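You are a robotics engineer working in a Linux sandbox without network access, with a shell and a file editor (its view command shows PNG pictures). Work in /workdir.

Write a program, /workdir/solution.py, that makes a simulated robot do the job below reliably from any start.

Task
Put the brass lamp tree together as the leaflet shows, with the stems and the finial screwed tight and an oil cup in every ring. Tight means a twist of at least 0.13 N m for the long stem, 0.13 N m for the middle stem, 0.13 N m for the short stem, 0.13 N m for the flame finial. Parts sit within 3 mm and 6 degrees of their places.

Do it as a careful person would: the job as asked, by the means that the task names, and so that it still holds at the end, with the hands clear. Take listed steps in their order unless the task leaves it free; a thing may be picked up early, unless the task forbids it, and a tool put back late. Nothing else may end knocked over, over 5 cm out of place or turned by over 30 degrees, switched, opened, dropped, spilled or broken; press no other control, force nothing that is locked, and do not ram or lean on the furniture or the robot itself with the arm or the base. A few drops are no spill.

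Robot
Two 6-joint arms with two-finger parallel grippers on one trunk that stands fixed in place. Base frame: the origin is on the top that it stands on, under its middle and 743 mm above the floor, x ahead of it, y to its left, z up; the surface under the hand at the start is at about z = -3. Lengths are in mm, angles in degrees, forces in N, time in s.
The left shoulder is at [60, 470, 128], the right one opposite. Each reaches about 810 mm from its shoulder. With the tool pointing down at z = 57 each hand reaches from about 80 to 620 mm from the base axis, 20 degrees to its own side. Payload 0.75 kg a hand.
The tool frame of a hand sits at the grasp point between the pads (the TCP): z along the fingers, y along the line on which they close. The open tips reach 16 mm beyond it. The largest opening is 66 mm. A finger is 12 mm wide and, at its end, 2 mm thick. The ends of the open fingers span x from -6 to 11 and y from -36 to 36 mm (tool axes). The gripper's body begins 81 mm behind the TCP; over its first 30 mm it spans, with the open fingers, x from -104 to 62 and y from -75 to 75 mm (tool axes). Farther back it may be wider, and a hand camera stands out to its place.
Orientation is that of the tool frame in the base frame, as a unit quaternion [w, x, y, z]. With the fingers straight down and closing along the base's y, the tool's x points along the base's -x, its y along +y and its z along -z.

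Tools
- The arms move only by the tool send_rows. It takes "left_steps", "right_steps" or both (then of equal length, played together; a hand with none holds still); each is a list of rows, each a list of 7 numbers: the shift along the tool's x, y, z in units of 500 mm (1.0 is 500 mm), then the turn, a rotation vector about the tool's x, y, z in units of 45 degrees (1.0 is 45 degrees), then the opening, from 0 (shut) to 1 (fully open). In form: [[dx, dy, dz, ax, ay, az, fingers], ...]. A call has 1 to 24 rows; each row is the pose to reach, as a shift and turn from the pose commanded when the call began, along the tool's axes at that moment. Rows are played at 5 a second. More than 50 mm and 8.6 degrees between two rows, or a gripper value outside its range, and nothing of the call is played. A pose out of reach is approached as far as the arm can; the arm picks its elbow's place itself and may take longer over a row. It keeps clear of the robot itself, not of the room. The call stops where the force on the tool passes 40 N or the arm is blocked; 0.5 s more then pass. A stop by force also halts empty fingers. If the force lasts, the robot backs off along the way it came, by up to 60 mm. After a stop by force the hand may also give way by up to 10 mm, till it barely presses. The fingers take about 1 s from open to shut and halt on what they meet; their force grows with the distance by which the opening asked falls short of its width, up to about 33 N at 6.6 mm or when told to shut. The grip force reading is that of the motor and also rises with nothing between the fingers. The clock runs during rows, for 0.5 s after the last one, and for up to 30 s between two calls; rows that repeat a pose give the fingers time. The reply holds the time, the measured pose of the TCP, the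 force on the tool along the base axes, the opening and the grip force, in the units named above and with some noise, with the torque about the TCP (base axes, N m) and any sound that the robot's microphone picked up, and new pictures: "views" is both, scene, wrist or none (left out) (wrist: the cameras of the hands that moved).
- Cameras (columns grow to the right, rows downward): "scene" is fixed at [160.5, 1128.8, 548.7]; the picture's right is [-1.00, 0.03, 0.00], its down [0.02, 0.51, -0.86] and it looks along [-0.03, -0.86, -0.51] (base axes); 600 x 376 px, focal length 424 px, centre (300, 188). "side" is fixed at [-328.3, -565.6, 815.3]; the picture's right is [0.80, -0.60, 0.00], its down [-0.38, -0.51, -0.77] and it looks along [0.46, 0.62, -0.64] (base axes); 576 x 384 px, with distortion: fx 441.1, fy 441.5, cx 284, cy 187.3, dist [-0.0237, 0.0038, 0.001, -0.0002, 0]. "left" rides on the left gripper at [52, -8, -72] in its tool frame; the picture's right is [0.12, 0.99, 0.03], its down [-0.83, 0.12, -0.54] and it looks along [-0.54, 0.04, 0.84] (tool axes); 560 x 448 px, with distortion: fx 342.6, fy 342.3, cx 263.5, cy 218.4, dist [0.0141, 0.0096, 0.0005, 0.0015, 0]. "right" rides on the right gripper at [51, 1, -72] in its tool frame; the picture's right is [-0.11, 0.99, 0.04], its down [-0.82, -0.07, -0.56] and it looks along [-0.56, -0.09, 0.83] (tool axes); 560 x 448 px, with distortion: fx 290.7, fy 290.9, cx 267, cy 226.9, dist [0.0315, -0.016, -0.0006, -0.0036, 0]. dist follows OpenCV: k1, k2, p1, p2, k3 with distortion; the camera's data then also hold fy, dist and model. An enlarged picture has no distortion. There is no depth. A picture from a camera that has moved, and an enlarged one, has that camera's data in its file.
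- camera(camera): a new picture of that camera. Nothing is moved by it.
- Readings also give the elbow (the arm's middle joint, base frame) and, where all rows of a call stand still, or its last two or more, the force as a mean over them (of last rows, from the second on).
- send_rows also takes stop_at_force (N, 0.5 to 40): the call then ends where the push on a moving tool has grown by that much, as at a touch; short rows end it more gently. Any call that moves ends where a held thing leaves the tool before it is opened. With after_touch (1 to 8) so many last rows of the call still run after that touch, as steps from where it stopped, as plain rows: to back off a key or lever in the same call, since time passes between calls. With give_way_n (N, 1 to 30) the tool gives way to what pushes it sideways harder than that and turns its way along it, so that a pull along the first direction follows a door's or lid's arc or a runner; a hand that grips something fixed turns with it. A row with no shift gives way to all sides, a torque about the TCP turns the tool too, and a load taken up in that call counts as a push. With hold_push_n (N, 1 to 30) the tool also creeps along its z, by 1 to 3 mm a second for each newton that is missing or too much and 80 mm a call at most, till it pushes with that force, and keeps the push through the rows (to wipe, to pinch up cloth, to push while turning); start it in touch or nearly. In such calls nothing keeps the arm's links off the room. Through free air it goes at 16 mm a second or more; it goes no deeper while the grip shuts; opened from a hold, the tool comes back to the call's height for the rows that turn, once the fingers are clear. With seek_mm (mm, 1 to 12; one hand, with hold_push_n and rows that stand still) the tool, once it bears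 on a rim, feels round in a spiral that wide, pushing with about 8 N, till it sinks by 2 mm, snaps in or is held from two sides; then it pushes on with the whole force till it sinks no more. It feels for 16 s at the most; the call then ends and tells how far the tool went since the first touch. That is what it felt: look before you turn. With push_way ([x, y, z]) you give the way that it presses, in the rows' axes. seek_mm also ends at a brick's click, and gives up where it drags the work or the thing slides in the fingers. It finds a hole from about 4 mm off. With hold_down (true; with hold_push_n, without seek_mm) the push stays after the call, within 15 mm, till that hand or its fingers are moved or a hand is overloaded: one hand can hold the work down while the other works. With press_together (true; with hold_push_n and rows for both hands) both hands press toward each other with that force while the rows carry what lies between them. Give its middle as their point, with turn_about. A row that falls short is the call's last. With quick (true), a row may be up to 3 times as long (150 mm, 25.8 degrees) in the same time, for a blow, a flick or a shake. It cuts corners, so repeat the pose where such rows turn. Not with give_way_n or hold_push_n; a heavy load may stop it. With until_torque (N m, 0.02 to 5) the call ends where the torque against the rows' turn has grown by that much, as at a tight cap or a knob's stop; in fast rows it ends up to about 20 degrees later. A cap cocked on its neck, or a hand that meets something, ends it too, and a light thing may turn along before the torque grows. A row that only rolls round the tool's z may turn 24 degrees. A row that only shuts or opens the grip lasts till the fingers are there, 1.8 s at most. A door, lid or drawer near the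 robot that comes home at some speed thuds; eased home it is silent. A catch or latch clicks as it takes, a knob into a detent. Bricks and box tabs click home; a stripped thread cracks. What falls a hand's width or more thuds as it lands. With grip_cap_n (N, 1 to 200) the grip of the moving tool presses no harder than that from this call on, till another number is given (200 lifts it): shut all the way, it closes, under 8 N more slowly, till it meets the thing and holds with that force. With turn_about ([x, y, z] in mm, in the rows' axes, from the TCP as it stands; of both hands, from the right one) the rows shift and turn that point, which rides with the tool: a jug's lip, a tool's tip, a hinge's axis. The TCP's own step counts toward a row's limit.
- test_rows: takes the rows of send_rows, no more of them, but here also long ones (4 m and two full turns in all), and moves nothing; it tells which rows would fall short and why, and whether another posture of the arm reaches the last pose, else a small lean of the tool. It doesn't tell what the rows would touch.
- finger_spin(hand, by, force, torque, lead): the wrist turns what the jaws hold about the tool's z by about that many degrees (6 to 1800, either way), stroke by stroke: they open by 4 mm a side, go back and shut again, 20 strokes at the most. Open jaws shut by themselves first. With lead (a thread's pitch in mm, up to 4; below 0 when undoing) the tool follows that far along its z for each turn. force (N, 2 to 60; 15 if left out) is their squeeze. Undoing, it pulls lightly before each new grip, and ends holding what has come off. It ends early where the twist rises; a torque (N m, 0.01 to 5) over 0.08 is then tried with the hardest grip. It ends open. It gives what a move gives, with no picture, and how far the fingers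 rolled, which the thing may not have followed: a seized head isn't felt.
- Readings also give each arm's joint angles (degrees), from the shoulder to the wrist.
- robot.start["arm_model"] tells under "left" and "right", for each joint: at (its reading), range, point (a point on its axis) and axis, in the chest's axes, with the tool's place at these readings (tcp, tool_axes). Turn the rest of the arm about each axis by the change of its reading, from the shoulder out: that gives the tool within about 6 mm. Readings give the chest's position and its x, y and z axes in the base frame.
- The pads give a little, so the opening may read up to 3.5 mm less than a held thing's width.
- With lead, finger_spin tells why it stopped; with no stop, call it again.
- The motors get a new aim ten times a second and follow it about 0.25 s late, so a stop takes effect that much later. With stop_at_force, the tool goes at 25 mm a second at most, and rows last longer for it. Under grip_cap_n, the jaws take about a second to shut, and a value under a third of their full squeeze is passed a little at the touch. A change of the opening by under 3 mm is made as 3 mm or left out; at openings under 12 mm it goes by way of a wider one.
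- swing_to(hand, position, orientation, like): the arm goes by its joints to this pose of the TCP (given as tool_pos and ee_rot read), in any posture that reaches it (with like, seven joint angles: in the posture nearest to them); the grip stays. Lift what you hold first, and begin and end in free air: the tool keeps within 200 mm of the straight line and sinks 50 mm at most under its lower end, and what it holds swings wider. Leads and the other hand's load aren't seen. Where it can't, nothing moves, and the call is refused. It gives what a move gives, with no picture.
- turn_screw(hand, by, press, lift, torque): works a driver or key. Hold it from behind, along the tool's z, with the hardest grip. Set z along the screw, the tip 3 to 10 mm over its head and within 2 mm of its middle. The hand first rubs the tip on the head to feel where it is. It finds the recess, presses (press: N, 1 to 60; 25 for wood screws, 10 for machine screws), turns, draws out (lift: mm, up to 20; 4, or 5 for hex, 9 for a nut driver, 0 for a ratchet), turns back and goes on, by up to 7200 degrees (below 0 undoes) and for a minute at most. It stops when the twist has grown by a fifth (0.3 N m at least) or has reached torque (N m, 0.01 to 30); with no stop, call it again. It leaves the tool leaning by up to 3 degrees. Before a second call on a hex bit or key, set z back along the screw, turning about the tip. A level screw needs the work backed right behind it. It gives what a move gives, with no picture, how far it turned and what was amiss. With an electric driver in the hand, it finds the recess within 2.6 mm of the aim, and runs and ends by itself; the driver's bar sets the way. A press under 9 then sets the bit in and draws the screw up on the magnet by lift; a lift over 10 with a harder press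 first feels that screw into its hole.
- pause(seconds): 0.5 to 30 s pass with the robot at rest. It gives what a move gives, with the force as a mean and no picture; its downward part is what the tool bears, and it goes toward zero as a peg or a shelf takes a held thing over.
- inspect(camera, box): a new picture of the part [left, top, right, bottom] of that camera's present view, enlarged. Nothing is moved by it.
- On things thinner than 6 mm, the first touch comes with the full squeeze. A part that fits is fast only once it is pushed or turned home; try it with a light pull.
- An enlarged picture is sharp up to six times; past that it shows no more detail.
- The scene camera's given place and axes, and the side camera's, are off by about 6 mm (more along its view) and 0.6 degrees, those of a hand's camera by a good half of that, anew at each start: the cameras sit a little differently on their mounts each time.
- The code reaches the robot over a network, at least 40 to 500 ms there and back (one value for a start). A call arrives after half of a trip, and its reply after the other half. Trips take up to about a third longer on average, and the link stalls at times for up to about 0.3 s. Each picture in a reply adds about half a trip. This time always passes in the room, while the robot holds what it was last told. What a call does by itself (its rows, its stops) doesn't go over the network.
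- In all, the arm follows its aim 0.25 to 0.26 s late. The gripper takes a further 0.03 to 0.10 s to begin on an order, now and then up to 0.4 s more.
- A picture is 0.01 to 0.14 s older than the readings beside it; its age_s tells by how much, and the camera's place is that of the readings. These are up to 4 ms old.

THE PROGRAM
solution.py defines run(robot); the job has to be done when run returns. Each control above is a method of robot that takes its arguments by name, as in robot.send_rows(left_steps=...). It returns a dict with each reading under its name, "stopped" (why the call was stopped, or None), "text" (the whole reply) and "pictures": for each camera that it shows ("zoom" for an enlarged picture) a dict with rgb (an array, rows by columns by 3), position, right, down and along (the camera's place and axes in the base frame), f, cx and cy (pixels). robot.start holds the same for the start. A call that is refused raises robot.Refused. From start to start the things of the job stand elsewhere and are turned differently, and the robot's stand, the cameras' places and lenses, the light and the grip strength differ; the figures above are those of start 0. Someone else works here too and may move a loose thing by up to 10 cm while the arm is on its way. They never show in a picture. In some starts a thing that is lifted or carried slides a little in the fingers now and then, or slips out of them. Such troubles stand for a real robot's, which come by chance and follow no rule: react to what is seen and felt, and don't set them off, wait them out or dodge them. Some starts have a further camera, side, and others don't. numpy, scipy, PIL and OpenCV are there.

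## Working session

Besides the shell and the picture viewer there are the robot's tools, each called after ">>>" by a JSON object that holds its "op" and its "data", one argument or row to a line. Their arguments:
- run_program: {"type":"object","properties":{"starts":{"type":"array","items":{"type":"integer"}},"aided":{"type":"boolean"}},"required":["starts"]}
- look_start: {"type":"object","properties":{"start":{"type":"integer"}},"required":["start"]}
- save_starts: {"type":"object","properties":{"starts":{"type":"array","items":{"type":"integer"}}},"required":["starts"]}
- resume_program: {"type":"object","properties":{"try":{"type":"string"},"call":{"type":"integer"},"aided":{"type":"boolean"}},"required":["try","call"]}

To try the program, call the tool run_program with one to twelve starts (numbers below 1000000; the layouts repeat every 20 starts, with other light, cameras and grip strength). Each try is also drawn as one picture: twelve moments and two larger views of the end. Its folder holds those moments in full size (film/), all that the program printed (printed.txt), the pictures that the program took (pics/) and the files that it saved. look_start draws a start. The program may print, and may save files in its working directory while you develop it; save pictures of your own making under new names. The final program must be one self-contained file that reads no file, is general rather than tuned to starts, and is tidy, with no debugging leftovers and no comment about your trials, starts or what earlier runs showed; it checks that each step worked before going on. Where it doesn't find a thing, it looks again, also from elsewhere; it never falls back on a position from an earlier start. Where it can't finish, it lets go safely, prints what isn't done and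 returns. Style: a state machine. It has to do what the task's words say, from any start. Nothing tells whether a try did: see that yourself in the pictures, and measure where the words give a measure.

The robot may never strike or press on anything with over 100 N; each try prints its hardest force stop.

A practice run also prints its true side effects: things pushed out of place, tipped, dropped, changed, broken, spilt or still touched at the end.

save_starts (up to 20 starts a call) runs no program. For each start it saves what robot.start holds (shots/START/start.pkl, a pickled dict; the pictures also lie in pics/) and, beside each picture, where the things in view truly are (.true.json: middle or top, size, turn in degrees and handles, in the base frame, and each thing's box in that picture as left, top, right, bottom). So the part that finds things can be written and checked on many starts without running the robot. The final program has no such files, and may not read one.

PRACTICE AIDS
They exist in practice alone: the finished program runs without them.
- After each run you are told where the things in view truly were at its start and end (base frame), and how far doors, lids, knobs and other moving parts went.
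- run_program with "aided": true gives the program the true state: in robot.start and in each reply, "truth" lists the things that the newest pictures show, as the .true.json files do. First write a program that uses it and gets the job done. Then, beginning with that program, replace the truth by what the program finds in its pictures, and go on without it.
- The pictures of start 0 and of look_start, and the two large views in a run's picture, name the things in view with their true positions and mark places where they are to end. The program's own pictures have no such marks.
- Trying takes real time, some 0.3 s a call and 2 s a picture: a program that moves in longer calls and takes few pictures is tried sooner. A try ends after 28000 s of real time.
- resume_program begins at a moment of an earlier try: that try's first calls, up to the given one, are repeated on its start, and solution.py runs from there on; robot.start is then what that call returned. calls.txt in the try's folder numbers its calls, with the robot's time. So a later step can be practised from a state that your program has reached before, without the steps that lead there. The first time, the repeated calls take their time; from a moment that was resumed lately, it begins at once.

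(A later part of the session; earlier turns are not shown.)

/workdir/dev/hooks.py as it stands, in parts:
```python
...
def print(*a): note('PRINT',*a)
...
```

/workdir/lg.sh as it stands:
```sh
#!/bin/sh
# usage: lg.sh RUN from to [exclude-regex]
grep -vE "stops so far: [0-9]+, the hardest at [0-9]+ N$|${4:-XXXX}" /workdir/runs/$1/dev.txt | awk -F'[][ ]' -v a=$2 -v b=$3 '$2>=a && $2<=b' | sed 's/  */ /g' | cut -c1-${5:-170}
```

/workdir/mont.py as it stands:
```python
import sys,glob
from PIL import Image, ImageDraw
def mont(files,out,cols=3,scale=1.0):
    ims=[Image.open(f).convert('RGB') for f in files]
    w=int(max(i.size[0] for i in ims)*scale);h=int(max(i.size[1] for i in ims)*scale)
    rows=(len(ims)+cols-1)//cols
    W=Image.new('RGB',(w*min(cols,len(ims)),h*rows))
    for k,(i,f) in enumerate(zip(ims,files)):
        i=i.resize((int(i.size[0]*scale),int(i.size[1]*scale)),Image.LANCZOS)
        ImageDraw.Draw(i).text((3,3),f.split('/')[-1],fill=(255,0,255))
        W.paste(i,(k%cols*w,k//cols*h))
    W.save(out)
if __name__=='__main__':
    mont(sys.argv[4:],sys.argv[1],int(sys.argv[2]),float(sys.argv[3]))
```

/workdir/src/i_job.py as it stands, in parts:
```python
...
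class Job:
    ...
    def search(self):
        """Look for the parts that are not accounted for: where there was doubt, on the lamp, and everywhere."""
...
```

```bash
cd /workdir && for s in 119 111 113; do echo == $s; grep -hE "TWIST middle|HEADINGS" runs/029_start$s/dev.txt | sed 's/  */ /g; s/TWIST//; s/middle stem fwd//; s/idle//' | cut -d' ' -f3- | cut -c1-120 | sed -n 3,34p; done
```

```text
== 119
  13  0.17 0 -4 15 21 22 20 17 12 11 23 23 29 walk [-1.2 -2.7 -0. ] w 23.50 
  6  0.17 13 19 24 27 25 19 walk [-0.1 0.1 -0.1] w 23.60 
  7  0.17 6 16 24 25 23 19 20 walk [-1. -0.4 -0.1] w 23.60 
  11  0.17 13 13 20 30 16 17 17 15 3 28 26 walk [-0. 0.7 -0.2] w 23.50 
  8  0.17 12 7 17 21 30 21 22 18 walk [0.4 0.5 0. ] w 23.60 
  12  0.17 13 8 11 24 25 21 22 18 14 6 18 26 walk [ 0.4 -0.6 -0.1] w 23.60 
  13  0.17 16 10 18 24 18 18 21 11 14 14 15 27 walk [-0.4 -0.8 0.1] w 23.60 
  13  0.17 17 12 12 21 23 23 20 18 15 9 18 21 walk [-0.5 -0.6 -0.1] w 23.60 
  11  0.17 21 11 15 11 14 25 28 23 16 14 18 walk [-0.6 0.2 0.1] w 23.60 
  8  0.17 19 20 13 8 16 23 29 26 walk [ 0.6 0.1 -0.1] w 23.50 
  13  0.17 15 14 4 23 23 20 18 14 6 17 22 28 walk [1.1 1.6 0.1] w 23.60 
  11  0.17 21 21 15 12 9 16 22 26 16 21 16 walk [-1. -0.5 -0.1] w 23.60 
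  1  0.17 37 walk [0.2 0. 0.1] w 22.00 
HEADINGS 21.40 4 cups 
  1  0.17 44 walk [-0.4 0.2 1.5] w 22.00 
  9  0.17 23 22 22 13 15 12 16 26 22 walk [ 1.6 0.7 -0.2] w 23.40 
  2  0.17 27 41 walk [ 0.6 -0.1 0.3] w 22.10 
HEADINGS 20.17 4 cups 
  1  0.17 34 walk [-0.3 0.1 0. ] w 23.50 
  7  0.17 27 22 23 18 17 14 18 walk [-0.7 -0. 0.1] w 23.60 
  7  0.17 30 22 22 17 15 17 19 walk [-1.5 -0.7 -0. ] w 23.60 
  8  0.17 33 23 21 15 15 8 20 25 walk [0.6 0. 0.2] w 23.50 
  1  0.17 34 walk [-0.2 -0. -0.1] w 23.60 
HEADINGS 18.39 4 cups 
  10  0.17 32 22 17 14 15 7 19 23 12 38 walk [-0.3 -0.7 1.5] w 22.00 
  9  0.17 26 23 21 15 12 15 15 18 29 walk [-0.9 -0.9 -0.1] w 23.60 
  5  0.17 24 28 22 19 19 walk [-0.1 0.5 0.1] w 23.50 
HEADINGS 16.38 4 cups 
HEADINGS 16.55 63.04 8 cups 
HEADINGS 15.77 61.28 8 cups 
HEADINGS 15.72 61.26 8 cups 
HEADINGS 13.50 54.40 8 cups 
== 111
  40  0.16 1 0 6 -1 -1 15 23 23 19 22 21 29 walk [1.3 1.7 0.8] w 23.50 
  2  0.16 30 34 walk [-0. 0. 0.] w 23.50 
HEADINGS 42.35 4 cups 
  1  0.16 34 walk [-0.1 -0. -0. ] w 23.50 
  1  0.16 36 walk [ 0.3 -0. -0. ] w 23.50 
HEADINGS 41.32 4 cups 
  1  0.16 36 walk [ 0.3 -0.1 -0. ] w 23.50 
  2  0.16 33 39 walk [-0.1 -0. 0. ] w 23.50 
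HEADINGS 40.05 4 cups 
  2  0.16 32 36 walk [0.6 0. 0.1] w 23.50 
  3  0.16 23 26 37 walk [0.6 0.1 0.1] w 23.50 
HEADINGS 38.35 4 cups 
  2  0.16 27 37 walk [-0.9 0.1 0. ] w 23.50 
  3  0.16 23 31 36 walk [0.8 0.1 0.1] w 23.50 
== 113
  1  0.13 38 walk [-0. 0. -0.] w 24.80 
HEADINGS 50.57 4 cups 
  4  0.13 20 6 22 36 walk [-0.7 0.1 -0.2] w 26.20 
  5  0.13 26 9 28 28 39 walk [0.5 0.5 0.3] w 26.50 
HEADINGS 49.85 4 cups 
  5  0.13 26 19 21 29 39 walk [ 0.4 -0.1 0.2] w 26.20 
  4  0.13 21 17 25 39 walk [ 0.5 0.3 -0.1] w 26.20 
HEADINGS 49.16 4 cups 
  5  0.13 21 22 19 25 43 walk [-0.1 -0. -0. ] w 26.20 
  5  0.13 25 17 17 28 41 walk [-0.2 0.5 -0. ] w 26.50 
HEADINGS 48.36 4 cups 
  5  0.13 27 20 10 27 42 walk [-0.4 -0. -0. ] w 26.20 
  5  0.13 26 15 16 27 33 walk [ 1.1 0.3 -0. ] w 26.50 
```

```bash
cd /workdir && for s in 111 113; do echo == $s; grep -hE "match .* (large cross|long stem|middle stem|collar|drip dish|foot) |SITE|CHECKPOINT ON" runs/029_start$s/dev.txt | sed 's/  */ /g; s/match //; s/\[ /[/g' | awk '{$2=""; print}' | awk '{print substr($0,1,110)}' | awk '!(/at \[[-0-9. ]* -?[0-9]\.[0-9]? ?\] off/)' | head -44; done
```

```text
== 111
[109  SITE [285.4 142.4] table -3.06 scale 88.86 [0.4 -0.2 0.3 -2.2 -1.3 -0.4] [-0.8 0. 0.2 1. 0.3 2.3]
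[120  left drip dish 0.86 at [286.8 299.9 39.9] off [1. -0.5 -0.1 -0.2 -0.3 -0. ]
[121  left drip dish 0.73 at [287.9 299.4 39.9] off [-0. -0.4 -0.1 -2.9 -0.2 0. ]
[123  left drip dish 0.93 at [285.8 143.4 85.5] off [-0.9 0.6 1.9 -0. -0.4 -0. ]
[124  left drip dish 0.87 at [285. 143.9 87.4] off [-1.3 0.1 1.2 -0.2 2.6 -0. ]
[134  left drip dish 0.85 at [285.4 142.4 28.3] off [0.2 -0.4 1. -0.2 -0.1 0. ]
[134  CHECKPOINT ON 2 drip dish
[143  left collar 0.95 at [442.2 66.1 39.2] off [0.5 0.8 0.7 -0.3 -0.7 -0. ]
[145  left collar 0.92 at [288.5 127.5 84.3] off [0.3 0.4 0.4 0.3 -0.2 0. ]
[146  left drip dish 0.79 at [285.4 142.4 28.3] off [0.2 -0.4 0.8 0.1 -0.3 0. ]
[147  left drip dish 0.63 at [285.6 142. 29.1] off [-0.9 -0.2 0.3 -0.8 3.3 0. ]
[155  left collar 0.75 at [285.7 141.9 42. ] off [1.6 -1.9 -3.6 -3.3 -1.6 0. ]
[155  CHECKPOINT ON 3 collar
[158  right long stem 0.00 at [333. -399.8 14.1] off [-12.2 7.9 -0.5 -0. -0. -0. ]
[168  right long stem 0.87 at [263.4 -418.3 14.1] off [-0.1 -0.4 -0.6 -0.2 -0.1 -0.1]
[173  right long stem 0.95 at [259.9 -417.7 56.4] off [0.1 0.2 -0.5 -0.3 -0.1 0.1]
[176  right long stem 0.98 at [360.3 -460.2 54.7] off [0.2 -0.4 -0.2 -0.3 -0.2 -0.1]
[182  right long stem 0.93 at [359.8 -458.6 14. ] off [-1.2 -1.2 -0.5 0.1 0.1 -0.4]
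[184  right long stem 0.71 at [358.6 -459.9 13.9] off [0.1 -0.3 1.2 -1.9 -1.8 -0.3]
[190  right long stem 0.87 at [355.8 -462.4 55.2] off [-2.3 -1.7 0.2 -0.5 -0.5 -0.6]
[192  right long stem 0.85 at [203.3 0.6 36.8] off [0. -0.1 -0.3 0.3 -0. 0. ]
[214  left long stem 0.90 at [199. 1.1 36.2] off [0.1 0. -0. 0.1 0.9 0. ]
[217  left long stem 0.88 at [308.5 162. 98.4] off [0.2 -0.4 0.1 -0.1 0. 0. ]
[218  left collar 0.88 at [285.7 141.9 42. ] off [0. -0.4 1.7 -0.5 -0.6 0. ]
[232  left long stem 0.88 at [285.5 141.8 55.3] off [-3.6 4.8 2.3 0.3 -0.1 0. ]
[282  left long stem 0.91 at [285.5 141.8 55.3] off [-4.4 4.5 1.3 0.3 -0.1 0. ]
[331  left long stem 0.92 at [285.5 141.8 55.3] off [-4.7 4.5 0.1 0.3 -0.2 0. ]
[377  left long stem 0.89 at [285.5 141.8 55.3] off [-4.5 4.9 -0.7 0.3 -0.2 0. ]
[386  left long stem 0.92 at [285.5 141.8 55.3] off [-4.4 4.8 -0.6 0.3 -0.2 0. ]
[406  left long stem 0.90 at [285.5 141.8 55.3] off [-4.6 4.7 -0.9 0.3 -0.1 0. ]
[413  left long stem 0.90 at [285.5 141.8 55.3] off [-4.5 4.8 -1.1 0.3 -0.2 0. ]
[425  left long stem 0.91 at [285.5 141.8 55.3] off [-4.8 4.7 -1.2 0.1 0. -0. ]
[425  CHECKPOINT ON 4 long stem
[432  left large cross 0.90 at [336. 480. 39.2] off [-0.3 0.4 -0.4 -0.3 -0.4 0.1]
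[433  left large cross 0.64 at [335.7 480.4 38.9] off [0.1 0.1 -0.1 1. 1.2 -0.3]
[436  left large cross 0.84 at [288.5 112.9 158.5] off [0.5 -0.2 0.2 0.4 -0.6 0. ]
[437  left large cross 0.69 at [289. 112.7 158.7] off [0.1 0.5 0.8 0.9 0.1 1. ]
[438  left long stem 0.80 at [285.5 141.8 55.3] off [-3.8 5.2 0.5 0.5 -0.9 0. ]
[453  left large cross 0.87 at [281.5 146.8 115.9] off [0. -0.3 -0.7 0.1 -0.3 -0.3]
[453  CHECKPOINT ON 5 large cross
[463  left large cross 0.84 at [281.5 146.8 115.9] off [-0.6 -0.2 -0.7 0.2 -0.1 -0.2]
[472  CHECKPOINT ON 6 large cup
[484  right large cross 0.82 at [280.8 146.6 115.3] off [1.3 -0.4 0.6 -0.2 -0.6 -0.9]
[498  CHECKPOINT ON 7 large cup
== 113
[112  SITE [267.5 129.7] table -5.39 scale 99.05 [0.4 -0.1 0.1 0.2 1.2 1.9] [0.2 -0. 0. -0.8 0.3 -3.9]
[143  left drip dish 0.93 at [280.3 312.7 37.1] off [0.4 -0.2 -0.1 -0.1 -0.1 -0. ]
[144  left drip dish 0.76 at [280.7 312.5 37. ] off [0. -0.2 -0.4 -3.5 -0.7 0. ]
[147  left drip dish 0.91 at [267.9 129.9 93.3] off [-0.5 1.4 1. 0.2 -0. 0. ]
[148  left drip dish 0.75 at [267.4 131.3 94.3] off [-0.7 0.4 1.1 -0.7 1.3 0. ]
[160  left drip dish 0.88 at [267.5 129.7 29.5] off [0.1 -0.5 1.3 0.3 -0.5 0. ]
[160  CHECKPOINT ON 2 drip dish
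[171  left collar 0.99 at [156.9 -126.9 35.6] off [1.8 -0.1 0.1 -0.6 -0.5 -0. ]
[173  left collar 0.92 at [266.2 130.8 85.7] off [0.3 -0.1 -0.3 0.1 -0. 0. ]
[174  left drip dish 0.79 at [267.5 129.7 29.5] off [-1.2 -1.3 1.3 0.3 -0.2 0. ]
[175  left drip dish 0.62 at [266.2 128.4 30.8] off [0.1 -0.1 -0.7 1.9 -0.7 0. ]
[184  left collar 0.78 at [266.2 127.4 44.1] off [-0.2 1. 2. -0.2 -0.8 0. ]
[184  CHECKPOINT ON 3 collar
[187  right long stem 0.88 at [358.3 -305.6 14.3] off [0.3 -0.1 -0.8 -0. -0. -0. ]
[193  right long stem 0.95 at [357.1 -308.1 53.6] off [-0.6 -0. 0.4 -0.2 0. -0.1]
[195  right long stem 0.88 at [119.6 38.6 33.1] off [-0.9 0.8 -0. 0.1 -0.4 0. ]
[213  left long stem 0.89 at [119.5 46.5 34.8] off [-0. -0.4 -0.9 -0.4 -0.3 -0. ]
[216  left long stem 0.89 at [287.8 146.2 99.8] off [-0. 0.2 -0.1 0.1 -0. -0. ]
[217  left collar 0.88 at [266.2 127.4 44.1] off [0.4 0.3 3.2 -0.3 -0.6 0. ]
[229  left long stem 0.87 at [266.2 128.2 59.1] off [-0.9 1.9 4.8 0.3 -0.2 0. ]
[240  left long stem 0.91 at [266.2 128.2 59.1] off [-1.1 1.7 3.7 0.3 -0.2 0. ]
[249  left long stem 0.91 at [266.2 128.2 59.1] off [-1. 1.7 2.3 0.3 -0.2 0. ]
[296  left long stem 0.90 at [266.2 128.2 59.1] off [-1. 1.9 1.2 0.3 -0.3 0. ]
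[315  left long stem 0.91 at [266.2 128.2 59.1] off [-1. 1.9 0.8 0.3 -0.3 0. ]
[338  left long stem 0.90 at [266.2 128.2 59.1] off [-1.2 1.8 0.2 0.2 -0.3 0. ]
[344  left long stem 0.91 at [266.2 128.2 59.1] off [-1.3 1.9 0.5 0.3 -0.3 0. ]
[353  left long stem 0.89 at [266.2 128.2 59.1] off [-1.6 2. 0. 0.1 -0.2 0. ]
[353  CHECKPOINT ON 4 long stem
[364  left large cross 0.82 at [262.3 487.2 38.3] off [-0.5 -0.1 -0.1 -0.4 -0.9 -0.1]
[365  left large cross 0.65 at [261.8 487.2 38.3] off [0.8 -0.6 1.4 -1.6 -2.5 -0.5]
[368  left large cross 0.78 at [269.4 115.7 165.5] off [0.4 -0.8 -1.1 -0. -0.3 -0. ]
[369  left large cross 0.61 at [269.8 115. 164.4] off [-0. 1. 1.5 2. 0. 0. ]
[370  left long stem 0.92 at [266.2 128.2 59.1] off [-1. 2. 0.1 0.2 -0.1 0. ]
[379  left large cross 0.81 at [265.1 130.2 126. ] off [-0.1 -0.8 0.5 0. -0.4 -0.7]
[379  CHECKPOINT ON 5 large cross
[391  left large cross 0.85 at [265.1 130.2 126. ] off [-0.3 -0.5 0.7 0.4 -0.2 -0.6]
[405  CHECKPOINT ON 6 large cup
[416  left large cross 0.88 at [264.8 129.7 126.7] off [0.8 0.1 -0.1 0.1 -0.4 0.2]
[430  CHECKPOINT ON 7 large cup
[456  right large cross 0.86 at [265.5 129.7 126.7] off [-0.4 -2.3 1.4 0.3 0.6 0.4]
[463  CHECKPOINT ON 8 large cup
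[479  left large cross 0.89 at [265.3 127.6 127.8] off [-0.2 3. -1.3 0.5 -0.4 0.7]
[493  CHECKPOINT ON 9 large cup
[497  right middle stem 0.80 at [318.6 -217.1 13.4] off [0.5 1.2 0.5 0.2 -0.3 0.5]
```

```bash
cd /workdir && ls runs/029_start111 | grep -vE "^(m|i)[0-9]+.jpg|^ck_" ; cat runs/029_start111/printed.txt | head; cat src/d_model.py | sed -n 95,204p
```

```text
calls.txt
dev.txt
film
film.png
map.png
matches.pkl
pics
printed.txt
solution.py
        return min(self.postures(tool), key=lambda q: norm(q - like), default=like)

    def unbent(self, angles):
        q = angles - self.errors[:6]
        return q + angles - self.bent(q)


class Thing:
    """A loose part. On the table, place holds its x, y and heading; on anything else, perch is its frame."""

    def __init__(self, part, tilt, place, perch=None):
        self.part, self.tilt, self.place, self.perch = part, tilt, np.array(place, float), perch
        self.score = 1.0


def thing_at(part, frame, perched=False):
    """The thing that lies in this frame; on the table it settles into the nearest way of resting."""
    tilt = min(part.tilts, key=lambda angle: abs(angle - slant(frame)))
    if perched and not part.rings:
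        tilt = slant(frame) if len(part.tilts) > 1 and 15 < slant(frame) < 165 else tilt
        frame = pose(frame[:3, 3], rz(heading(frame[:3, 2])) @ ry(slant(frame)))
    yaw = heading(frame[:3, 2] if tilt % 180 else frame[:3, 0])
    return Thing(part, tilt, [*frame[:2, 3], yaw], frame.copy() if perched else None)


Sighting = collections.namedtuple("Sighting", "linkage q loads thing frame information")


def mismatch(part, expected, seen):
    """Shift and turn from one frame to another; a round part's spin does not count."""
    if part.rings:
        turn = rotvec(seen[:3, :3] @ expected[:3, :3].T)
    else:
        turn = np.degrees(np.cross(expected[:3, 2], seen[:3, 2]))
    return np.concatenate([seen[:3, 3] - expected[:3, 3], turn])


def trust(match):
    """The weight of a match, allowing for what the edges themselves cannot tell."""
    sight = match.frame[:3, 3]
    doubt = np.diag([0.1 + 0.001 * norm(sight)] * 3 + [0.25] * 3) ** 2
    doubt[:3, :3] += np.outer(sight, sight) * 0.003 ** 2
    return np.linalg.inv(doubt + np.linalg.inv(match.information / 3 + np.eye(6) * 1e-4))


class Calibration:
    """Adjusts the arms' errors, the table's height, the kit's size and the things' places."""

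    def __init__(self, linkages):
        self.linkages = linkages
        self.table, self.scale = -4.0, 0.96
        self.sightings = []
        self.start = self.values()
        self.spread = np.concatenate([ERROR_SPREAD, ERROR_SPREAD, [6.0, 0.06]])

    def values(self):
        return np.concatenate([arm.errors for arm in self.linkages] + [[self.table, self.scale]])

    def frame_of(self, thing):
        if thing.perch is not None:
            return thing.perch
        x, y, yaw = thing.place
        turn = rz(yaw) @ ry(thing.tilt)
        return pose([x, y, self.table - self.scale * (thing.part.points @ turn[2]).min()], turn)

    def to_camera(self, camera, frame):
        """Where a part of nominal size would have to be to look the same."""
        return stretched(inverse(camera) @ frame, 1 / self.scale)

    def add(self, linkage, q, thing, match):
        self.sightings.append(Sighting(linkage, q, linkage.loads(q), thing, match.frame, trust(match)))

    def linearise(self, sighting):
        """What is left unexplained of a sighting, and its slopes by the values and the place."""
        arm, thing = sighting.linkage, sighting.thing
        frames = arm.links(sighting.q + arm.errors[:6] + arm.errors[6:12] * sighting.loads)
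        camera, frame = frames[6] @ arm.eye(), self.frame_of(thing)
        expected, back = self.to_camera(camera, frame), camera[:3, :3].T
        origins, axes = arm.pivots(frames)
        origins, axes = np.vstack([origins, [frames[6, :3, 3]] * 3]), np.vstack([axes, frames[6, :3, :3].T])
        turns = -np.vstack([back @ np.radians(np.cross(axes, frame[:3, 3] - origins)).T / self.scale,
                            back @ axes.T])
        shift = np.eye(6, 3) @ back / self.scale
        own = np.hstack([turns[:, :6], turns[:, :6] * sighting.loads, -shift @ axes[6:].T, turns[:, 6:]])
        by_scale = shift @ (camera[:3, 3] - [*thing.place[:2], self.table]) / self.scale
        by_values = np.column_stack([own * (arm is other) for other in self.linkages] + [shift[:, 2], by_scale])
        by_yaw = mismatch(thing.part, expected, nudged(expected, np.concatenate([[0, 0, 0], back[:, 2]])))
        return mismatch(thing.part, expected, sighting.frame), by_values, np.column_stack([shift[:, :2], by_yaw])

    def adjust(self, widths=(40, 6, 4)):
        things = list(dict.fromkeys(sighting.thing for sighting in self.sightings))
        size = len(self.spread)
        for width in widths:
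            normal = np.diag(np.concatenate([self.spread ** -2, np.full(3 * len(things), 1e-4)]))
            pull = np.concatenate([(self.start - self.values()) / self.spread ** 2, np.zeros(3 * len(things))])
            for sighting in self.sightings:
                left, by_values, by_place = self.linearise(sighting)
                slopes = np.hstack([by_values, by_place])
                weight = sighting.information / (1 + left @ sighting.information @ left / width ** 2)
                used = np.r_[:size, size + 3 * things.index(sighting.thing) + np.arange(3)]
                normal[np.ix_(used, used)] += slopes.T @ weight @ slopes
                pull[used] += slopes.T @ weight @ left
            change = np.linalg.solve(normal, pull)
            for arm, step in zip(self.linkages, change[:size - 2].reshape(2, -1)):
                arm.errors += step
            self.table, self.scale = self.table + change[size - 2], self.scale + change[size - 1]
            for thing, step in zip(things, change[size:].reshape(-1, 3)):
                thing.place += step
```

```bash
cd /workdir && cat > dev/zc.py <<'E'
import re,sys,glob
for r in sorted(glob.glob(f'/workdir/runs/{sys.argv[1]}_start*')):
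    T=open(r+'/dev.txt').read(); m=re.findall(r'SITE \[(.*?)\] table (\S+) scale (\S+)',T)[-1]; t=float(m[1]); s=float(m[2])/100; site=[float(x) for x in m[0].split()]
    Z={'long stem':64.9,'large cross':132.4,'large cup':135.7,'middle stem':142.9,'small cross':197.7,'small cup':201,'short stem':208.2,'crown dish':248.2,'finial':258.6}
    out=[];cur=None;held=False
    for l in T.split('\n'):
        m=re.search(r'match (l|r)\w+ (.*) (\S+) at \[(.*?)\] off \[(.*?)\]',l)
        if m and m[2] in Z and float(m[3])>.5:
            a=[float(x) for x in m[4].split()]; o=[float(x) for x in m[5].split()]; dz=a[2]+o[2]-t-Z[m[2]]*s
            if abs(a[2]-t-Z[m[2]]*s)<12:
                n=''.join(w[0] for w in m[2].split())+m[2][-1]
                if n.endswith('m') or n=='fl':
                    if cur==n: out.pop()
                if n.endswith('p') and cur==n: continue
                out.append(f"{n}{'' if m[1]=='l' else '*'}{dz:.0f}"); cur=n
    print(r[-3:],' '.join(out[:26]))
E
python3 dev/zc.py 029
```

```text
103 lsm0 lcs1 lcs*1 lcp*-0 lcs*1 lcp*-0 lcs*1 lcp*0 lcs*-0 lcp*-0 lcs*-2 lcs*-2 msm*-0 lcp*-1 msm*-0 scs*0 scs*1 scp*1 scs*1 scp*1 scs*1 scp*1 scs*1 scp*0 scs*-1 lcp*-1
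105 lsm-2 lcs-1 lcs-1 lcp-1 lcs*-2 lcp*-1 lcs*-1 lcp*-2 lcs-0 lcp-1 lcs-2 lcs-4 msm-2 lcp-2 msm-1 scs-0 scs-0 scp1 scs*-0 scp*-2 scs-0 scp1 scs*-1 scs*-1 scp*0 scs2
110 lsm*4
111 lsm1 lcs1 lcs1 lcp0 lcs*1 lcp*2 lcs*1 lcp*0 lcs*3 lcp*-1 lcs1 lcp-1 lcs1 lcp0 lcs-4 lcs-5 msm0 lcp-1 msm0 lcp-0 msm-0 lcp-1 msm-1 lcp-1 msm0
112 lsm-1 lcs1 lcs1 lcp0 lcs1 lcp1 lcs1 lcp-2 lcs0 lcp0
113 lsm0 lcs1 lcs1 lcp0 lcs1 lcp1 lcs*2 lcp*2 lcs1 lcp1 lcs-5 lcs-4 msm-1 lcp-1 msm-0 lcp-1 msm-0 lcp-1 msm-0 lcp-1 msm1
114 lsm-0 lcs1 lcs1 lcp0 lcs*0 lcp*1 lcs*0 lcp*1 lcs1 lcp0 lcs0 lcs-1 msm-1 lcp-2 msm-0 scs-0 scs0 scp1 scs1 scp1 scs1 scp2 scs*0 scp*1 scs4 lcp-1
115 lsm-0 lcs1 lcs-1 lcp-3 lcs*2 lcp*1 lcs*1 lcp*1 lcs1 lcp1 lcs-0 lcs-1 msm0 lcp0 msm0 scs1 scs1 scp2 scs1 scp1 scs1 scp2 scs1 scp1 scs0 lcp0
116 lsm-5
117 lsm-0 lcs1 lcs1 lcp0 lcs1 lcp0 lcs*-1 lcp*-1 lcs*-2 lcp*-5 lcs*-8 lcp*-6 lcs-4 lcs-6 msm-1 lcp-1 msm-1 lcp-2 msm-0 lcp-2 msm-1 lcp-2 msm1
118 lsm-0 lcs1 lcs2 lcp1 lcs*1 lcp*2 lcs*2 lcp*1 lcs2 lcp1 lcs0 lcp0 lcs-5 lcs-4 msm0 lcp-0 msm1 lcp0 msm0 lcp0 msm-0 lcp-0 msm1
119 lsm-0 lcs1 lcs1 lcp1 lcs*2 lcp*1 lcs1 lcp0 lcs*2 lcp*2 lcs0 lcs-4 msm-1 lcp-1 msm-0 lcp-1 msm0 lcp-1 msm-1 lcp-1 msm1 scs1 scs1 scp1 scs-0 scp1
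```

```bash
cd /workdir && for s in 103 119 105; do grep -E "match .* finial" runs/029_start$s/dev.txt | awk '{printf "%s:%s ", $1,$6} END{print ""}'; done; grep -E "identify finial" runs/029_start*/dev.txt | awk '{printf "%s %s:%s ", substr($1,15,3), $(NF-1), $NF} END{print ""}'
```

```text
[1287:0.00 [1295:0.91 [1314:0.70 [1329:0.52 [1331:0.52 [1337:0.33 [1358:0.91 [1365:0.96 [1367:0.94 [1373:0.91 [1375:0.83 [1383:0.86 [1385:0.90 [1391:0.78 [1393:0.82 [1399:0.94 [1401:0.86 [1415:0.81 [1424:0.78 [1435:0.82 [1444:0.86 [1452:0.76 [1463:0.86 [1503:0.84 [1545:0.78 [1586:0.80 [1606:0.78 [1615:0.80 [1618:0.98 
[1550:0.83 [1555:1.00 [1557:1.00 [1563:0.87 [1566:0.91 [1571:0.99 [1574:0.92 [1580:0.95 [1584:0.56 [1603:0.74 [1614:0.92 [1616:0.91 [1629:0.80 [1637:0.74 [1647:0.78 [1655:0.70 [1665:0.75 [1708:0.69 [1756:0.75 [1801:0.77 [1829:0.72 [1847:0.70 [1866:0.76 [1885:0.80 [1898:0.72 [1901:0.97 
[1317:0.65 [1323:0.91 [1325:0.97 [1331:0.74 [1333:0.67 [1345:0.94 [1348:0.86 [1362:0.82 [1371:0.78 [1382:0.79 [1390:0.76 [1400:0.78 [1408:0.79 [1451:0.78 [1491:0.75 [1532:0.78 [1573:0.79 [1602:0.81 [1610:0.67 [1613:0.96 
103 0.91:0.94 103 0.80:0.83 103 0.03:0.20 103 0.16:0.25 103 0.87:0.92 103 0.65:0.70 103 0.15:0.29 103 0.31:0.34 105 0.83:0.85 105 0.38:0.59 105 0.21:0.30 105 0.18:0.31 110 0.60:0.82 110 0.73:0.75 110 0.39:0.47 110 0.21:0.26 111 0.79:0.81 112 0.42:0.60 112 0.84:0.89 113 0.76:0.81 113 0.62:0.72 114 0.84:0.89 114 0.28:0.57 114 0.11:0.23 114 0.79:0.84 115 0.82:0.85 115 0.84:0.86 116 0.87:0.89 116 0.77:0.80 116 0.50:0.55 116 0.19:0.37 116 0.25:0.39 117 0.80:0.83 117 0.83:0.86 117 0.00:0.06 117 0.73:0.75 117 0.81:0.84 118 0.88:0.91 118 0.86:0.89 119 0.81:0.91 119 0.02:0.18 119 0.85:0.90 119 0.91:0.95 
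```

```bash
cd /workdir && R=runs/029_start103; python3 mont.py /tmp/a.jpg 4 0.6 $R/m1314.jpg $R/m1329.jpg $R/m1331.jpg $R/m1337.jpg runs/029_start119/m1584.jpg runs/029_start105/m1317.jpg runs/029_start105/m1333.jpg runs/029_start105/m1610.jpg; ./lg.sh 029_start103 1296 1340 "move" | cut -c1-150
```

```text
[1302 t2037] TEXT send_rows stopped in row 7 (left hand): the held thing left the tool; the commanded pose is now the measured one
[1302 t2037] PRINT Trouble: the left arm was stopped: stopped in row 7 (left hand): the held thing left the tool; the commanded pose is now the measur
[1302 t2037] STATE recover
[1306 t2044] STATE search
[1310 t2048] hunt finial 0.39 near [426.2 618.5 11.1] at [457.4 633.1 15.9] slant 66
[1311 t2048] identify finial 83.70 [438. 413.8 199.6] 0.65 0.70
[1312 t2048] identify finial 83.70 [479. 615.9 28.5] 0.15 0.29
[1312 t2048] PICK left finial 83.70 [432. 411.1 198.8] cost 49.06 leans 40 44 to [100. -80. -0.9] 
[1314 t2057] match left finial 0.70 at [432. 411.1 8.3] off [ 0.5 2.1 -4.5 0.2 1.2 5. ]
[1329 t2082] match left finial 0.52 at [432.2 411.7 50.7] off [ 0.6 -0.2 -3. 0.9 -3. -2.8]
[1329 t2082] in hand [ 1.1 0.6 14.4] axis [-41. -3. -39.9] w 21.60
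[1329 t2082] SLID finial [-1.5 0.8 2.7 -2.1 2.5 2. ]
[1331 t2087] match left finial 0.52 at [105.3 -82.1 40.2] off [-2. -1.3 -1.5 1. -0.3 -0. ]
[1331 t2087] in hand [ 0.3 1.1 17.2] axis [-41.6 -2.4 -39.3] w 21.60
[1337 t2100] match left finial 0.33 at [100.6 -79.5 -0.9] off [-14.6 2.9 -6. 0.1 -0.2 0. ]
[1337 t2100] PRINT Trouble: the finial is not where it was
[1337 t2100] STATE recover
[1337 t2100] STATE inspect
```

View /tmp/a.jpg

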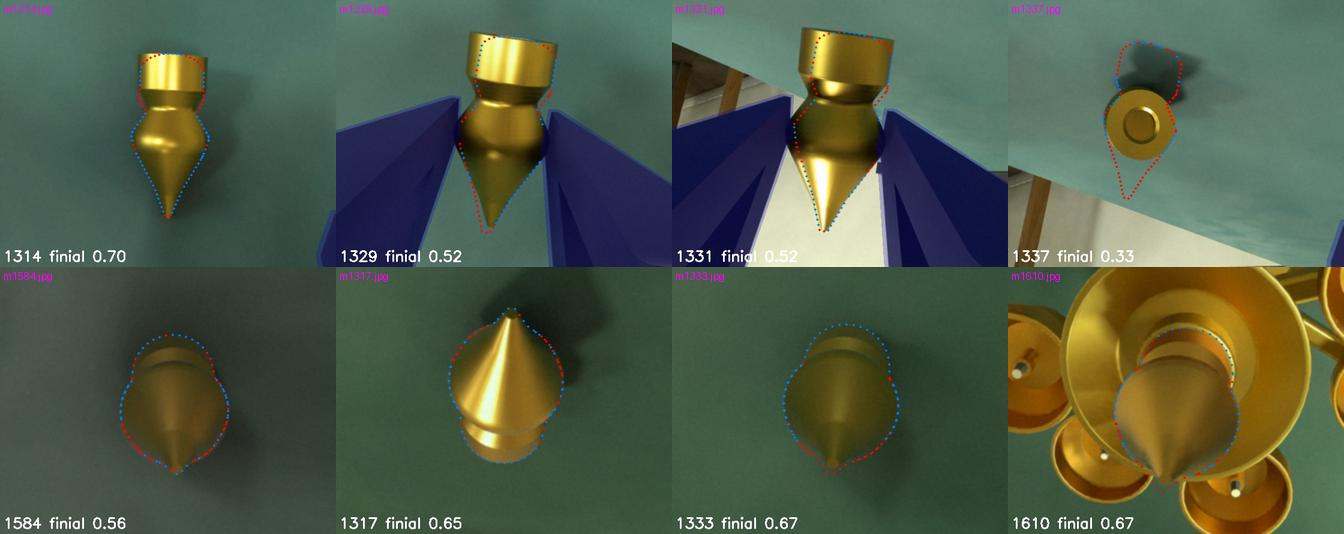

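```bash
cd /workdir && cat src/c_vision.py | sed -n 1,174p; cat dev/fitprof.py | head -50
```

```text
# --------------------------------------------------------------------------------------
# Pictures: brass blobs, and the fit of a part's outline and rims to the edges in a picture
# --------------------------------------------------------------------------------------

BRASS = 0.2     # least redness of brass; the table and the robot have less
TABLE = 0.05    # least greenness of the table
FINGER_COLOUR = np.array([1.0, 0.99, 0.88])


def grown(mask, margin):
    return cv2.dilate(np.uint8(mask), np.ones((2 * margin + 1,) * 2, np.uint8)) > 0


class View:
    """One picture and its lens. Points are in the camera's frame."""

    def __init__(self, picture, balance=1.0):
        self.focal = np.array([picture["f"], picture.get("fy", picture["f"])])
        self.centre = np.array([picture["cx"], picture["cy"]]) - 0.5
        self.distortion = np.array(picture.get("dist", np.zeros(5)), float)
        axes = np.column_stack([picture["right"], picture["down"], picture["along"]])
        self.given = pose(picture["position"], Rotation.from_matrix(axes).as_matrix())
        self.image = cv2.GaussianBlur(np.float32(picture["rgb"] * balance), (0, 0), 0.9)
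        red, green, blue = cv2.split(self.image)
        self.brass = (red - blue > BRASS * (red + blue + 12)) | ((red > 200) & (red > 0.93 * green))
        self.bare = cv2.blur((green - red) / (green + red + 12), (3, 3)) > TABLE
        self.size = np.array(red.shape[::-1])
        self.hidden = np.zeros(red.shape, bool)

    def project(self, points):
        x, y = (points[:, :2] / np.maximum(points[:, 2:], 5.0)).T
        k1, k2, p1, p2, k3 = self.distortion
        r = np.minimum(x * x + y * y, 2.0)
        gain = 1 + r * (k1 + r * (k2 + r * k3))
        return self.centre + self.focal * np.column_stack([
            x * gain + 2 * p1 * x * y + p2 * (r + 2 * x * x),
            y * gain + 2 * p2 * x * y + p1 * (r + 2 * y * y)])

    def rays(self, pixels):
        flat = (np.asarray(pixels, float).reshape(-1, 1, 2) - self.centre) / self.focal
        flat = cv2.undistortPoints(flat, np.eye(3), self.distortion).reshape(-1, 2)
        return np.column_stack([flat, np.ones(len(flat))])

    def shows(self, pixels, border=3):
        inside = ((pixels > border) & (pixels < self.size - 1 - border)).all(axis=1)
        columns, rows = np.clip(np.rint(pixels), 0, self.size - 1).astype(int).T
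        return inside & ~self.hidden[rows, columns]

    def paint(self, pieces, margin=0):
        """Mask of the pixels that these convex pieces cover."""
        mask = np.zeros(self.hidden.shape, np.uint8)
        for piece in pieces:
            if piece[:, 2].max() > 10:
                hull = cv2.convexHull(np.rint(self.project(piece) * 8).astype(np.int32))
                cv2.fillConvexPoly(mask, hull, 1, shift=3)
        return grown(mask, margin)

    def blobs(self, least):
        """Masks of the patches of brass, holes filled, the largest first."""
        brass = cv2.morphologyEx(np.uint8(self.brass & ~self.hidden), cv2.MORPH_CLOSE, np.ones((3, 3), np.uint8))
        borders = cv2.findContours(brass, cv2.RETR_EXTERNAL, cv2.CHAIN_APPROX_SIMPLE)[0]
        borders = sorted((b for b in borders if cv2.contourArea(b) > least), key=cv2.contourArea)
        return [cv2.drawContours(np.zeros_like(brass), [b], 0, 1, -1) > 0 for b in reversed(borders)]

    def edges(self, pixels, normals, outline, reach):
        """All edges that cross the normals: whose normal, how far along it, and how clear."""
        steps = np.arange(-reach - 3, reach + 3.1, 0.5)
        grid = (pixels[:, None] + steps[:, None] * normals[:, None]).astype(np.float32)
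        along = (normals[:, None, ::-1] * [1.5, -1.5]).astype(np.float32)
        one, two = (cv2.remap(self.image, grid + side, None, cv2.INTER_LINEAR,
                              borderMode=cv2.BORDER_REPLICATE) for side in (along, -along))
        colours = (one + two) / 2
        level = colours.mean(axis=2)[:, 5:-5] + 25
        slope = norm(colours[:, 6:-4] - colours[:, 4:-6], axis=2)
        skew = norm(one - two, axis=2)[:, 6:-6] / 3
        before, here, after = slope[:, :-2], slope[:, 1:-1], slope[:, 2:]
        contrast = here / level[:, 1:-1]
        peaks = np.nonzero((here >= before) & (here > after) & (contrast > 0.03) & (here > 2 * skew))
        redness = (colours[..., 0] - colours[..., 2]) / (colours[..., 0] + colours[..., 2] + 12)
        leaves_brass = np.clip(np.minimum(redness[:, :-12], 1.5 * BRASS) - redness[:, 12:], 0, 0.25)
        strengths = (contrast / (contrast + 0.08) + 3 * outline[:, None] * leaves_brass)[peaks]
        fine = 0.25 * (before - after)[peaks] / (before - 2 * here + after)[peaks]
        return peaks[0], steps[6:-6][peaks[1]] + fine, strengths


def contour(view, part, frame, count=300):
    """What shows of a part's outline and rims: points, pixels, normals and rim numbers (0: outline)."""
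    eye = inverse(frame)[2, 3]
    shapes = (part.pieces + [rim for rim in part.rims if rim[0, 2] < eye]
              + [rim for rim in part.lower_rims if rim[0, 2] > eye])
    points = apply(frame, np.vstack(shapes))
    pixels = view.project(points)
    first = np.cumsum([0] + [len(shape) for shape in shapes])
    hulls = [a + cv2.convexHull(pixels[a:b].astype(np.float32), returnPoints=False)[:, 0]
             for a, b in zip(first, first[1:])]
    start, end = np.concatenate(hulls), np.concatenate([np.roll(hull, -1) for hull in hulls])
    bounds = np.cumsum([0] + [len(hull) for hull in hulls])
    sides = bounds[:len(part.pieces) + 1]
    way = pixels[end] - pixels[start]
    length = norm(way, axis=1) + 1e-9
    normals = way[:, ::-1] * [1, -1] / length[:, None]
    run = np.concatenate([[0], np.cumsum(length)])
    spacing = max(3.0, run[-1] / (2 * count))
    marks = np.arange(0.01, run[-1], spacing)
    side = np.searchsorted(run, marks) - 1
    share = ((marks - run[side]) / length[side])[:, None]
    samples = points[start[side]] * (1 - share) + points[end[side]] * share
    spots = view.project(samples)
    walls = slice(0, sides[-1])
    beyond = (spots + 0.4 * normals[side]) @ normals[walls].T - (normals * pixels[start]).sum(1)[walls]
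    covered = np.maximum.reduceat(beyond, sides[:-1], axis=1) < 0.1
    rim = np.searchsorted(bounds[len(part.pieces):], side, side="right")
    bottoms, tops = np.array([(piece[:, 2].min(), piece[:, 2].max()) for piece in part.pieces]).T
    heights = ((samples - frame[:3, 3]) @ frame[:3, 2])[:, None]
    in_front = np.where(heights < eye, tops > heights + 0.5, bottoms < heights - 0.5)
    keep = ~(covered & ((rim == 0)[:, None] | in_front)).any(axis=1) & view.shows(spots)
    return samples[keep], spots[keep], normals[side][keep], rim[keep]


def slide(view, part, frame, distance):
    """The frame moved across the line of sight to where the contour meets the most edges."""
    _, pixels, normals, _ = contour(view, part, frame, count=200)
    reach = distance * view.focal[0] / frame[2, 3]
    step = max(1.0, reach / 22)
    small = cv2.resize(view.image, None, fx=1 / step, fy=1 / step, interpolation=cv2.INTER_AREA)
    small = np.log(cv2.GaussianBlur(small, (0, 0), 0.6) + 25)
    slope = cv2.Sobel(small, -1, 1, 0) + 1j * cv2.Sobel(small, -1, 0, 1)
    grain = (slope ** 2).sum(axis=2)
    span = int(reach / step) + 1
    grain = np.pad(grain / (np.abs(grain) + 0.25), span + 1)
    columns, rows = np.rint((pixels + 0.5) / step + 0.5).astype(int).T
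    score = np.zeros((2 * span + 1,) * 2)
    for row, column, turn in zip(rows, columns, (normals @ [1, -1j]) ** 2):
        score += (grain[row:row + 2 * span + 1, column:column + 2 * span + 1] * turn).real
    shifts = np.stack(np.meshgrid(*[np.arange(-span, span + 1)] * 2), axis=2).reshape(-1, 2)
    best = np.argmax(score.ravel() * (1 - 0.15 * (shifts ** 2).sum(axis=1) / span ** 2))
    return shifted(frame, [*(shifts[best] * step * frame[2, 3] / view.focal), 0])


Match = collections.namedtuple("Match", "frame information quality")


def fit(view, part, frame, reaches=(14, 8, 3), spread=(5, 5, 5, 3, 3, 3)):
    """Refine a part's frame on the picture's edges; quality is the share of its contour found."""
    prior = np.diag(1 / np.square(spread, dtype=float))
    dice = np.random.default_rng(0)
    moved = np.zeros(6)
    for reach in reaches:
        points, pixels, normals, rim = contour(view, part, frame)
        rows, offsets, strengths = view.edges(pixels, normals, rim == 0, reach) if len(points) else ((),) * 3
        if len(rows) < 20:
            return Match(frame, prior, 0.0)
        push = np.column_stack([normals, -(normals * points[:, :2]).sum(axis=1) / points[:, 2]])
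        push *= view.focal[0] / points[:, 2:]
        slopes = np.hstack([push, np.radians(np.cross(points - frame[:3, 3], push))])[rows]
        shares = np.bincount(rim)[rim] ** -0.5
        shares /= shares.sum()
        votes, width = 100 * strengths * shares[rows], 0.9 + reach / 12
        picks = dice.choice(len(rows), (800, 6), p=votes / votes.sum())
        drawn = slopes[picks].transpose(0, 2, 1)
        changes = np.linalg.solve(drawn @ slopes[picks] + prior,
                                  drawn @ offsets[picks][..., None] - (prior @ moved)[:, None])[..., 0]
        changes[0] = 0
        scores = np.exp(-((changes @ slopes.T - offsets) / width).clip(-4, 4) ** 2 / 2) @ votes
        change = changes[np.argmax(scores - (changes + moved) ** 2 @ prior.diagonal() / 2)]
        for _ in range(5):
            weights = votes * np.exp(-((offsets - slopes @ change) / width) ** 2 / 2) / width ** 2
            information = slopes.T @ (slopes * weights[:, None])
            change = np.linalg.solve(information + prior, slopes.T @ (weights * offsets) - prior @ moved)
        frame, moved = nudged(frame, change), moved + change
    found = np.unique(rows[np.abs(offsets - slopes @ change) < 1.3])
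    return Match(frame, information, float(shares[found].sum()))


from vis0 import *
from scipy.optimize import least_squares
def stem(p,top):
    rb,hb,rn,zn,rw,zw,rn2,zn2,rf,zf,H,rs=p
    return lathe([(rb,0),(rb,hb),(rn,zn),(rw,zw),(rn2,zn2),(rf,zf),(rf,H),(rs,H),(rs,top-1),(rs-.8,top)])
def cup(p):
    rp,zp,r1,r2,z2,r3,H=p
    return lathe([(rp,0),(rp,zp),(r1,zp),(r2,z2),(r3,H)])
def lie(x,y,z,yaw,tilt,L):
    R=rz(yaw)@ry(tilt); return pose(np.array([x,y,z])-R[:,2]*L/2,R)
def up(x,y,yaw=0): return pose([x,y,-3],rz(yaw))
J={
'long':(lambda p:stem(p,89),[15,9,11,15,17,30,11,60,14,63,66,4],[('042',lie(460,-185,14,-160,94,89)),('024',lie(460,-185,14,-160,94,89)),('2:010',lie(460,-185,14,-160,94,89))]),
'middle':(lambda p:stem(p,76),[15,9,11,15,16,26,10,48,13,51,54,4],[('012',lie(429,246,12,171,95,76)),('2:016',lie(429,246,12,171,95,76)),('2:012',lie(429,246,12,171,95,76))]),
'short':(lambda p:stem(p,62),[14,9,10,14,14,21,9,33,12,37,40,4],[('007',lie(268,680,12,-145,93,62)),('2:014',lie(268,680,12,-145,93,62))]),
'finial':(lambda p:lathe([(p[0],0),(p[0],p[1]),(p[2],p[3]),(p[4],p[5]),(p[4],p[6]),(p[7],p[8]),(p[9],52)]),[11.5,10,8.5,15,13,24,27,5,43,1],[('067',lie(150,-280,10,-135,87,52)),('047',lie(150,-280,10,-135,87,52)),('2:009',lie(150,-280,10,-135,87,52))]),
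'cupL':(lambda p:cup([*p[:5],21.2,p[5]]),[10,7,14.5,20.5,16,26.3],[('033',up(253,-220)),('077',up(366,-55)),('070',up(253,-220)),('075',up(253,-220)),('2:014',up(152,635))]),
'cupS':(lambda p:cup([*p[:5],17.2,p[5]]),[8,7,12,16.5,16,26.3],[('023',up(427,142)),('025',up(315,-289)),('080',up(427,142)),('2:016',up(427,142)),('2:012',up(427,142))]),
'collar':(lambda p:lathe([(p[0],0),(p[1],p[2]),(p[3],6.8),(18,7.5),(p[3],8.2),(p[4],p[5]),(p[6],15)]),[12,17,3,17.4,17,12,12],[('066',up(70,-115)),('060',up(70,-115)),('2:009',up(70,-115))]),
'crown':(lambda p:lathe([(p[0],0),(29.8,p[1]),(29.8,10.3)]),[17,9],[('065',up(137,-196)),('059',up(137,-196)),('2:009',up(137,-196))]),
'dish':(lambda p:lathe([(p[0],0),(60,p[1]),(60,15)]),[47,13.5],[('031',up(218,295)),('2:015',up(218,295)),('2:007',up(218,295))]),
'foot':(lambda p:lathe([(70,0),(70,p[0]),(p[1],p[2]),(p[3],p[4]),(p[5],p[4]),(p[5],p[6]),(4,p[6]),(4,75),(3.2,76)]),[6,35,21,19,32,19.5,36],[('031',up(239,145)),('079',up(239,145)),('2:015',up(239,145)),('2:007',up(239,145))]),
'crossL':(lambda p:cross(p[0],99.3-p[0],p[1],p[2],10.3,p[3],p[4]),[85,15,4,1,9],[('017',up(278,475,-111)),('2:013',up(278,475,-111))]),
'crossS':(lambda p:cross(p[0],65.5-p[0],p[1],p[2],10.3,p[3],p[4]),[53,15,4,1,9],[('054',up(238,-21,-30)),('2:008',up(238,-21,-30)),('079',up(238,-21,-30))]),
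}
def mask(pieces,T,pic,k=4,pad=400):
    m=np.zeros(((pic.brass.shape[0]+2*pad)//k,(pic.brass.shape[1]+2*pad)//k),np.float32)
    for P in pieces: cv2.fillConvexPoly(m,cv2.convexHull(((pic.pix(apply(T,P))+pad)/k).astype(np.int32)),1)
    return m
import sys
outs=[]
for name,(fn,p,views) in J.items():
    if len(sys.argv)>1 and name not in sys.argv: continue
    p=np.array(p,float);p0=p.copy();pics=[];Ts=[]
    for f,T in views:
        pic=loadpic(f'../runs/002_start0/pics/{f[2:]}_zoom.png' if ':' in f else f'../runs/004_start0/pics/{f}_zoom.png'); T=inverse(pic.given)@T
        best=None
        for sc in (0.85,0.92,1,1.08,1.16) if ':' not in f else (1,):
            T2=T.copy();T2[:3,3]*=sc
            m=mask(fn(p),T2,pic); x,y,w,h=cv2.boundingRect(m.astype(np.uint8)); x-=4;y-=4;w+=8;h+=8
            b=cv2.resize(cv2.copyMakeBorder(np.clip(pic.brass*4,0,1),400,400,400,400,cv2.BORDER_CONSTANT),m.shape[::-1],interpolation=cv2.INTER_AREA)
            r=cv2.matchTemplate(b,m[y:y+h,x:x+w],cv2.TM_CCOEFF_NORMED); yy,xx=np.indices(r.shape); r-=((yy-y)**2+(xx-x)**2)*16/(pic.f[0]*(0.3 if ':' not in f else .06))**2
            _,v,_,l=cv2.minMaxLoc(r)
            if best is None or v>best[0]: best=(v,T2,(np.array(l)-[x,y])*4)
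        _,T,d=best; u=pic.pix(T[None,:3,3]); T=pose(rotation=turn_onto(T[:3,3],np.r_[pic.flat(u+d)[0],1]))@T
        pics.append(pic);Ts.append(T)
    for it,reach in enumerate((25,25,15,15,10,10,6,6,4,4)):
        obs=[]
        for pic,T in zip(pics,Ts):
            A,B,w,uv,n=outline(fn(p),T,pic); q,ok=edges(pic,uv,n,reach)
```

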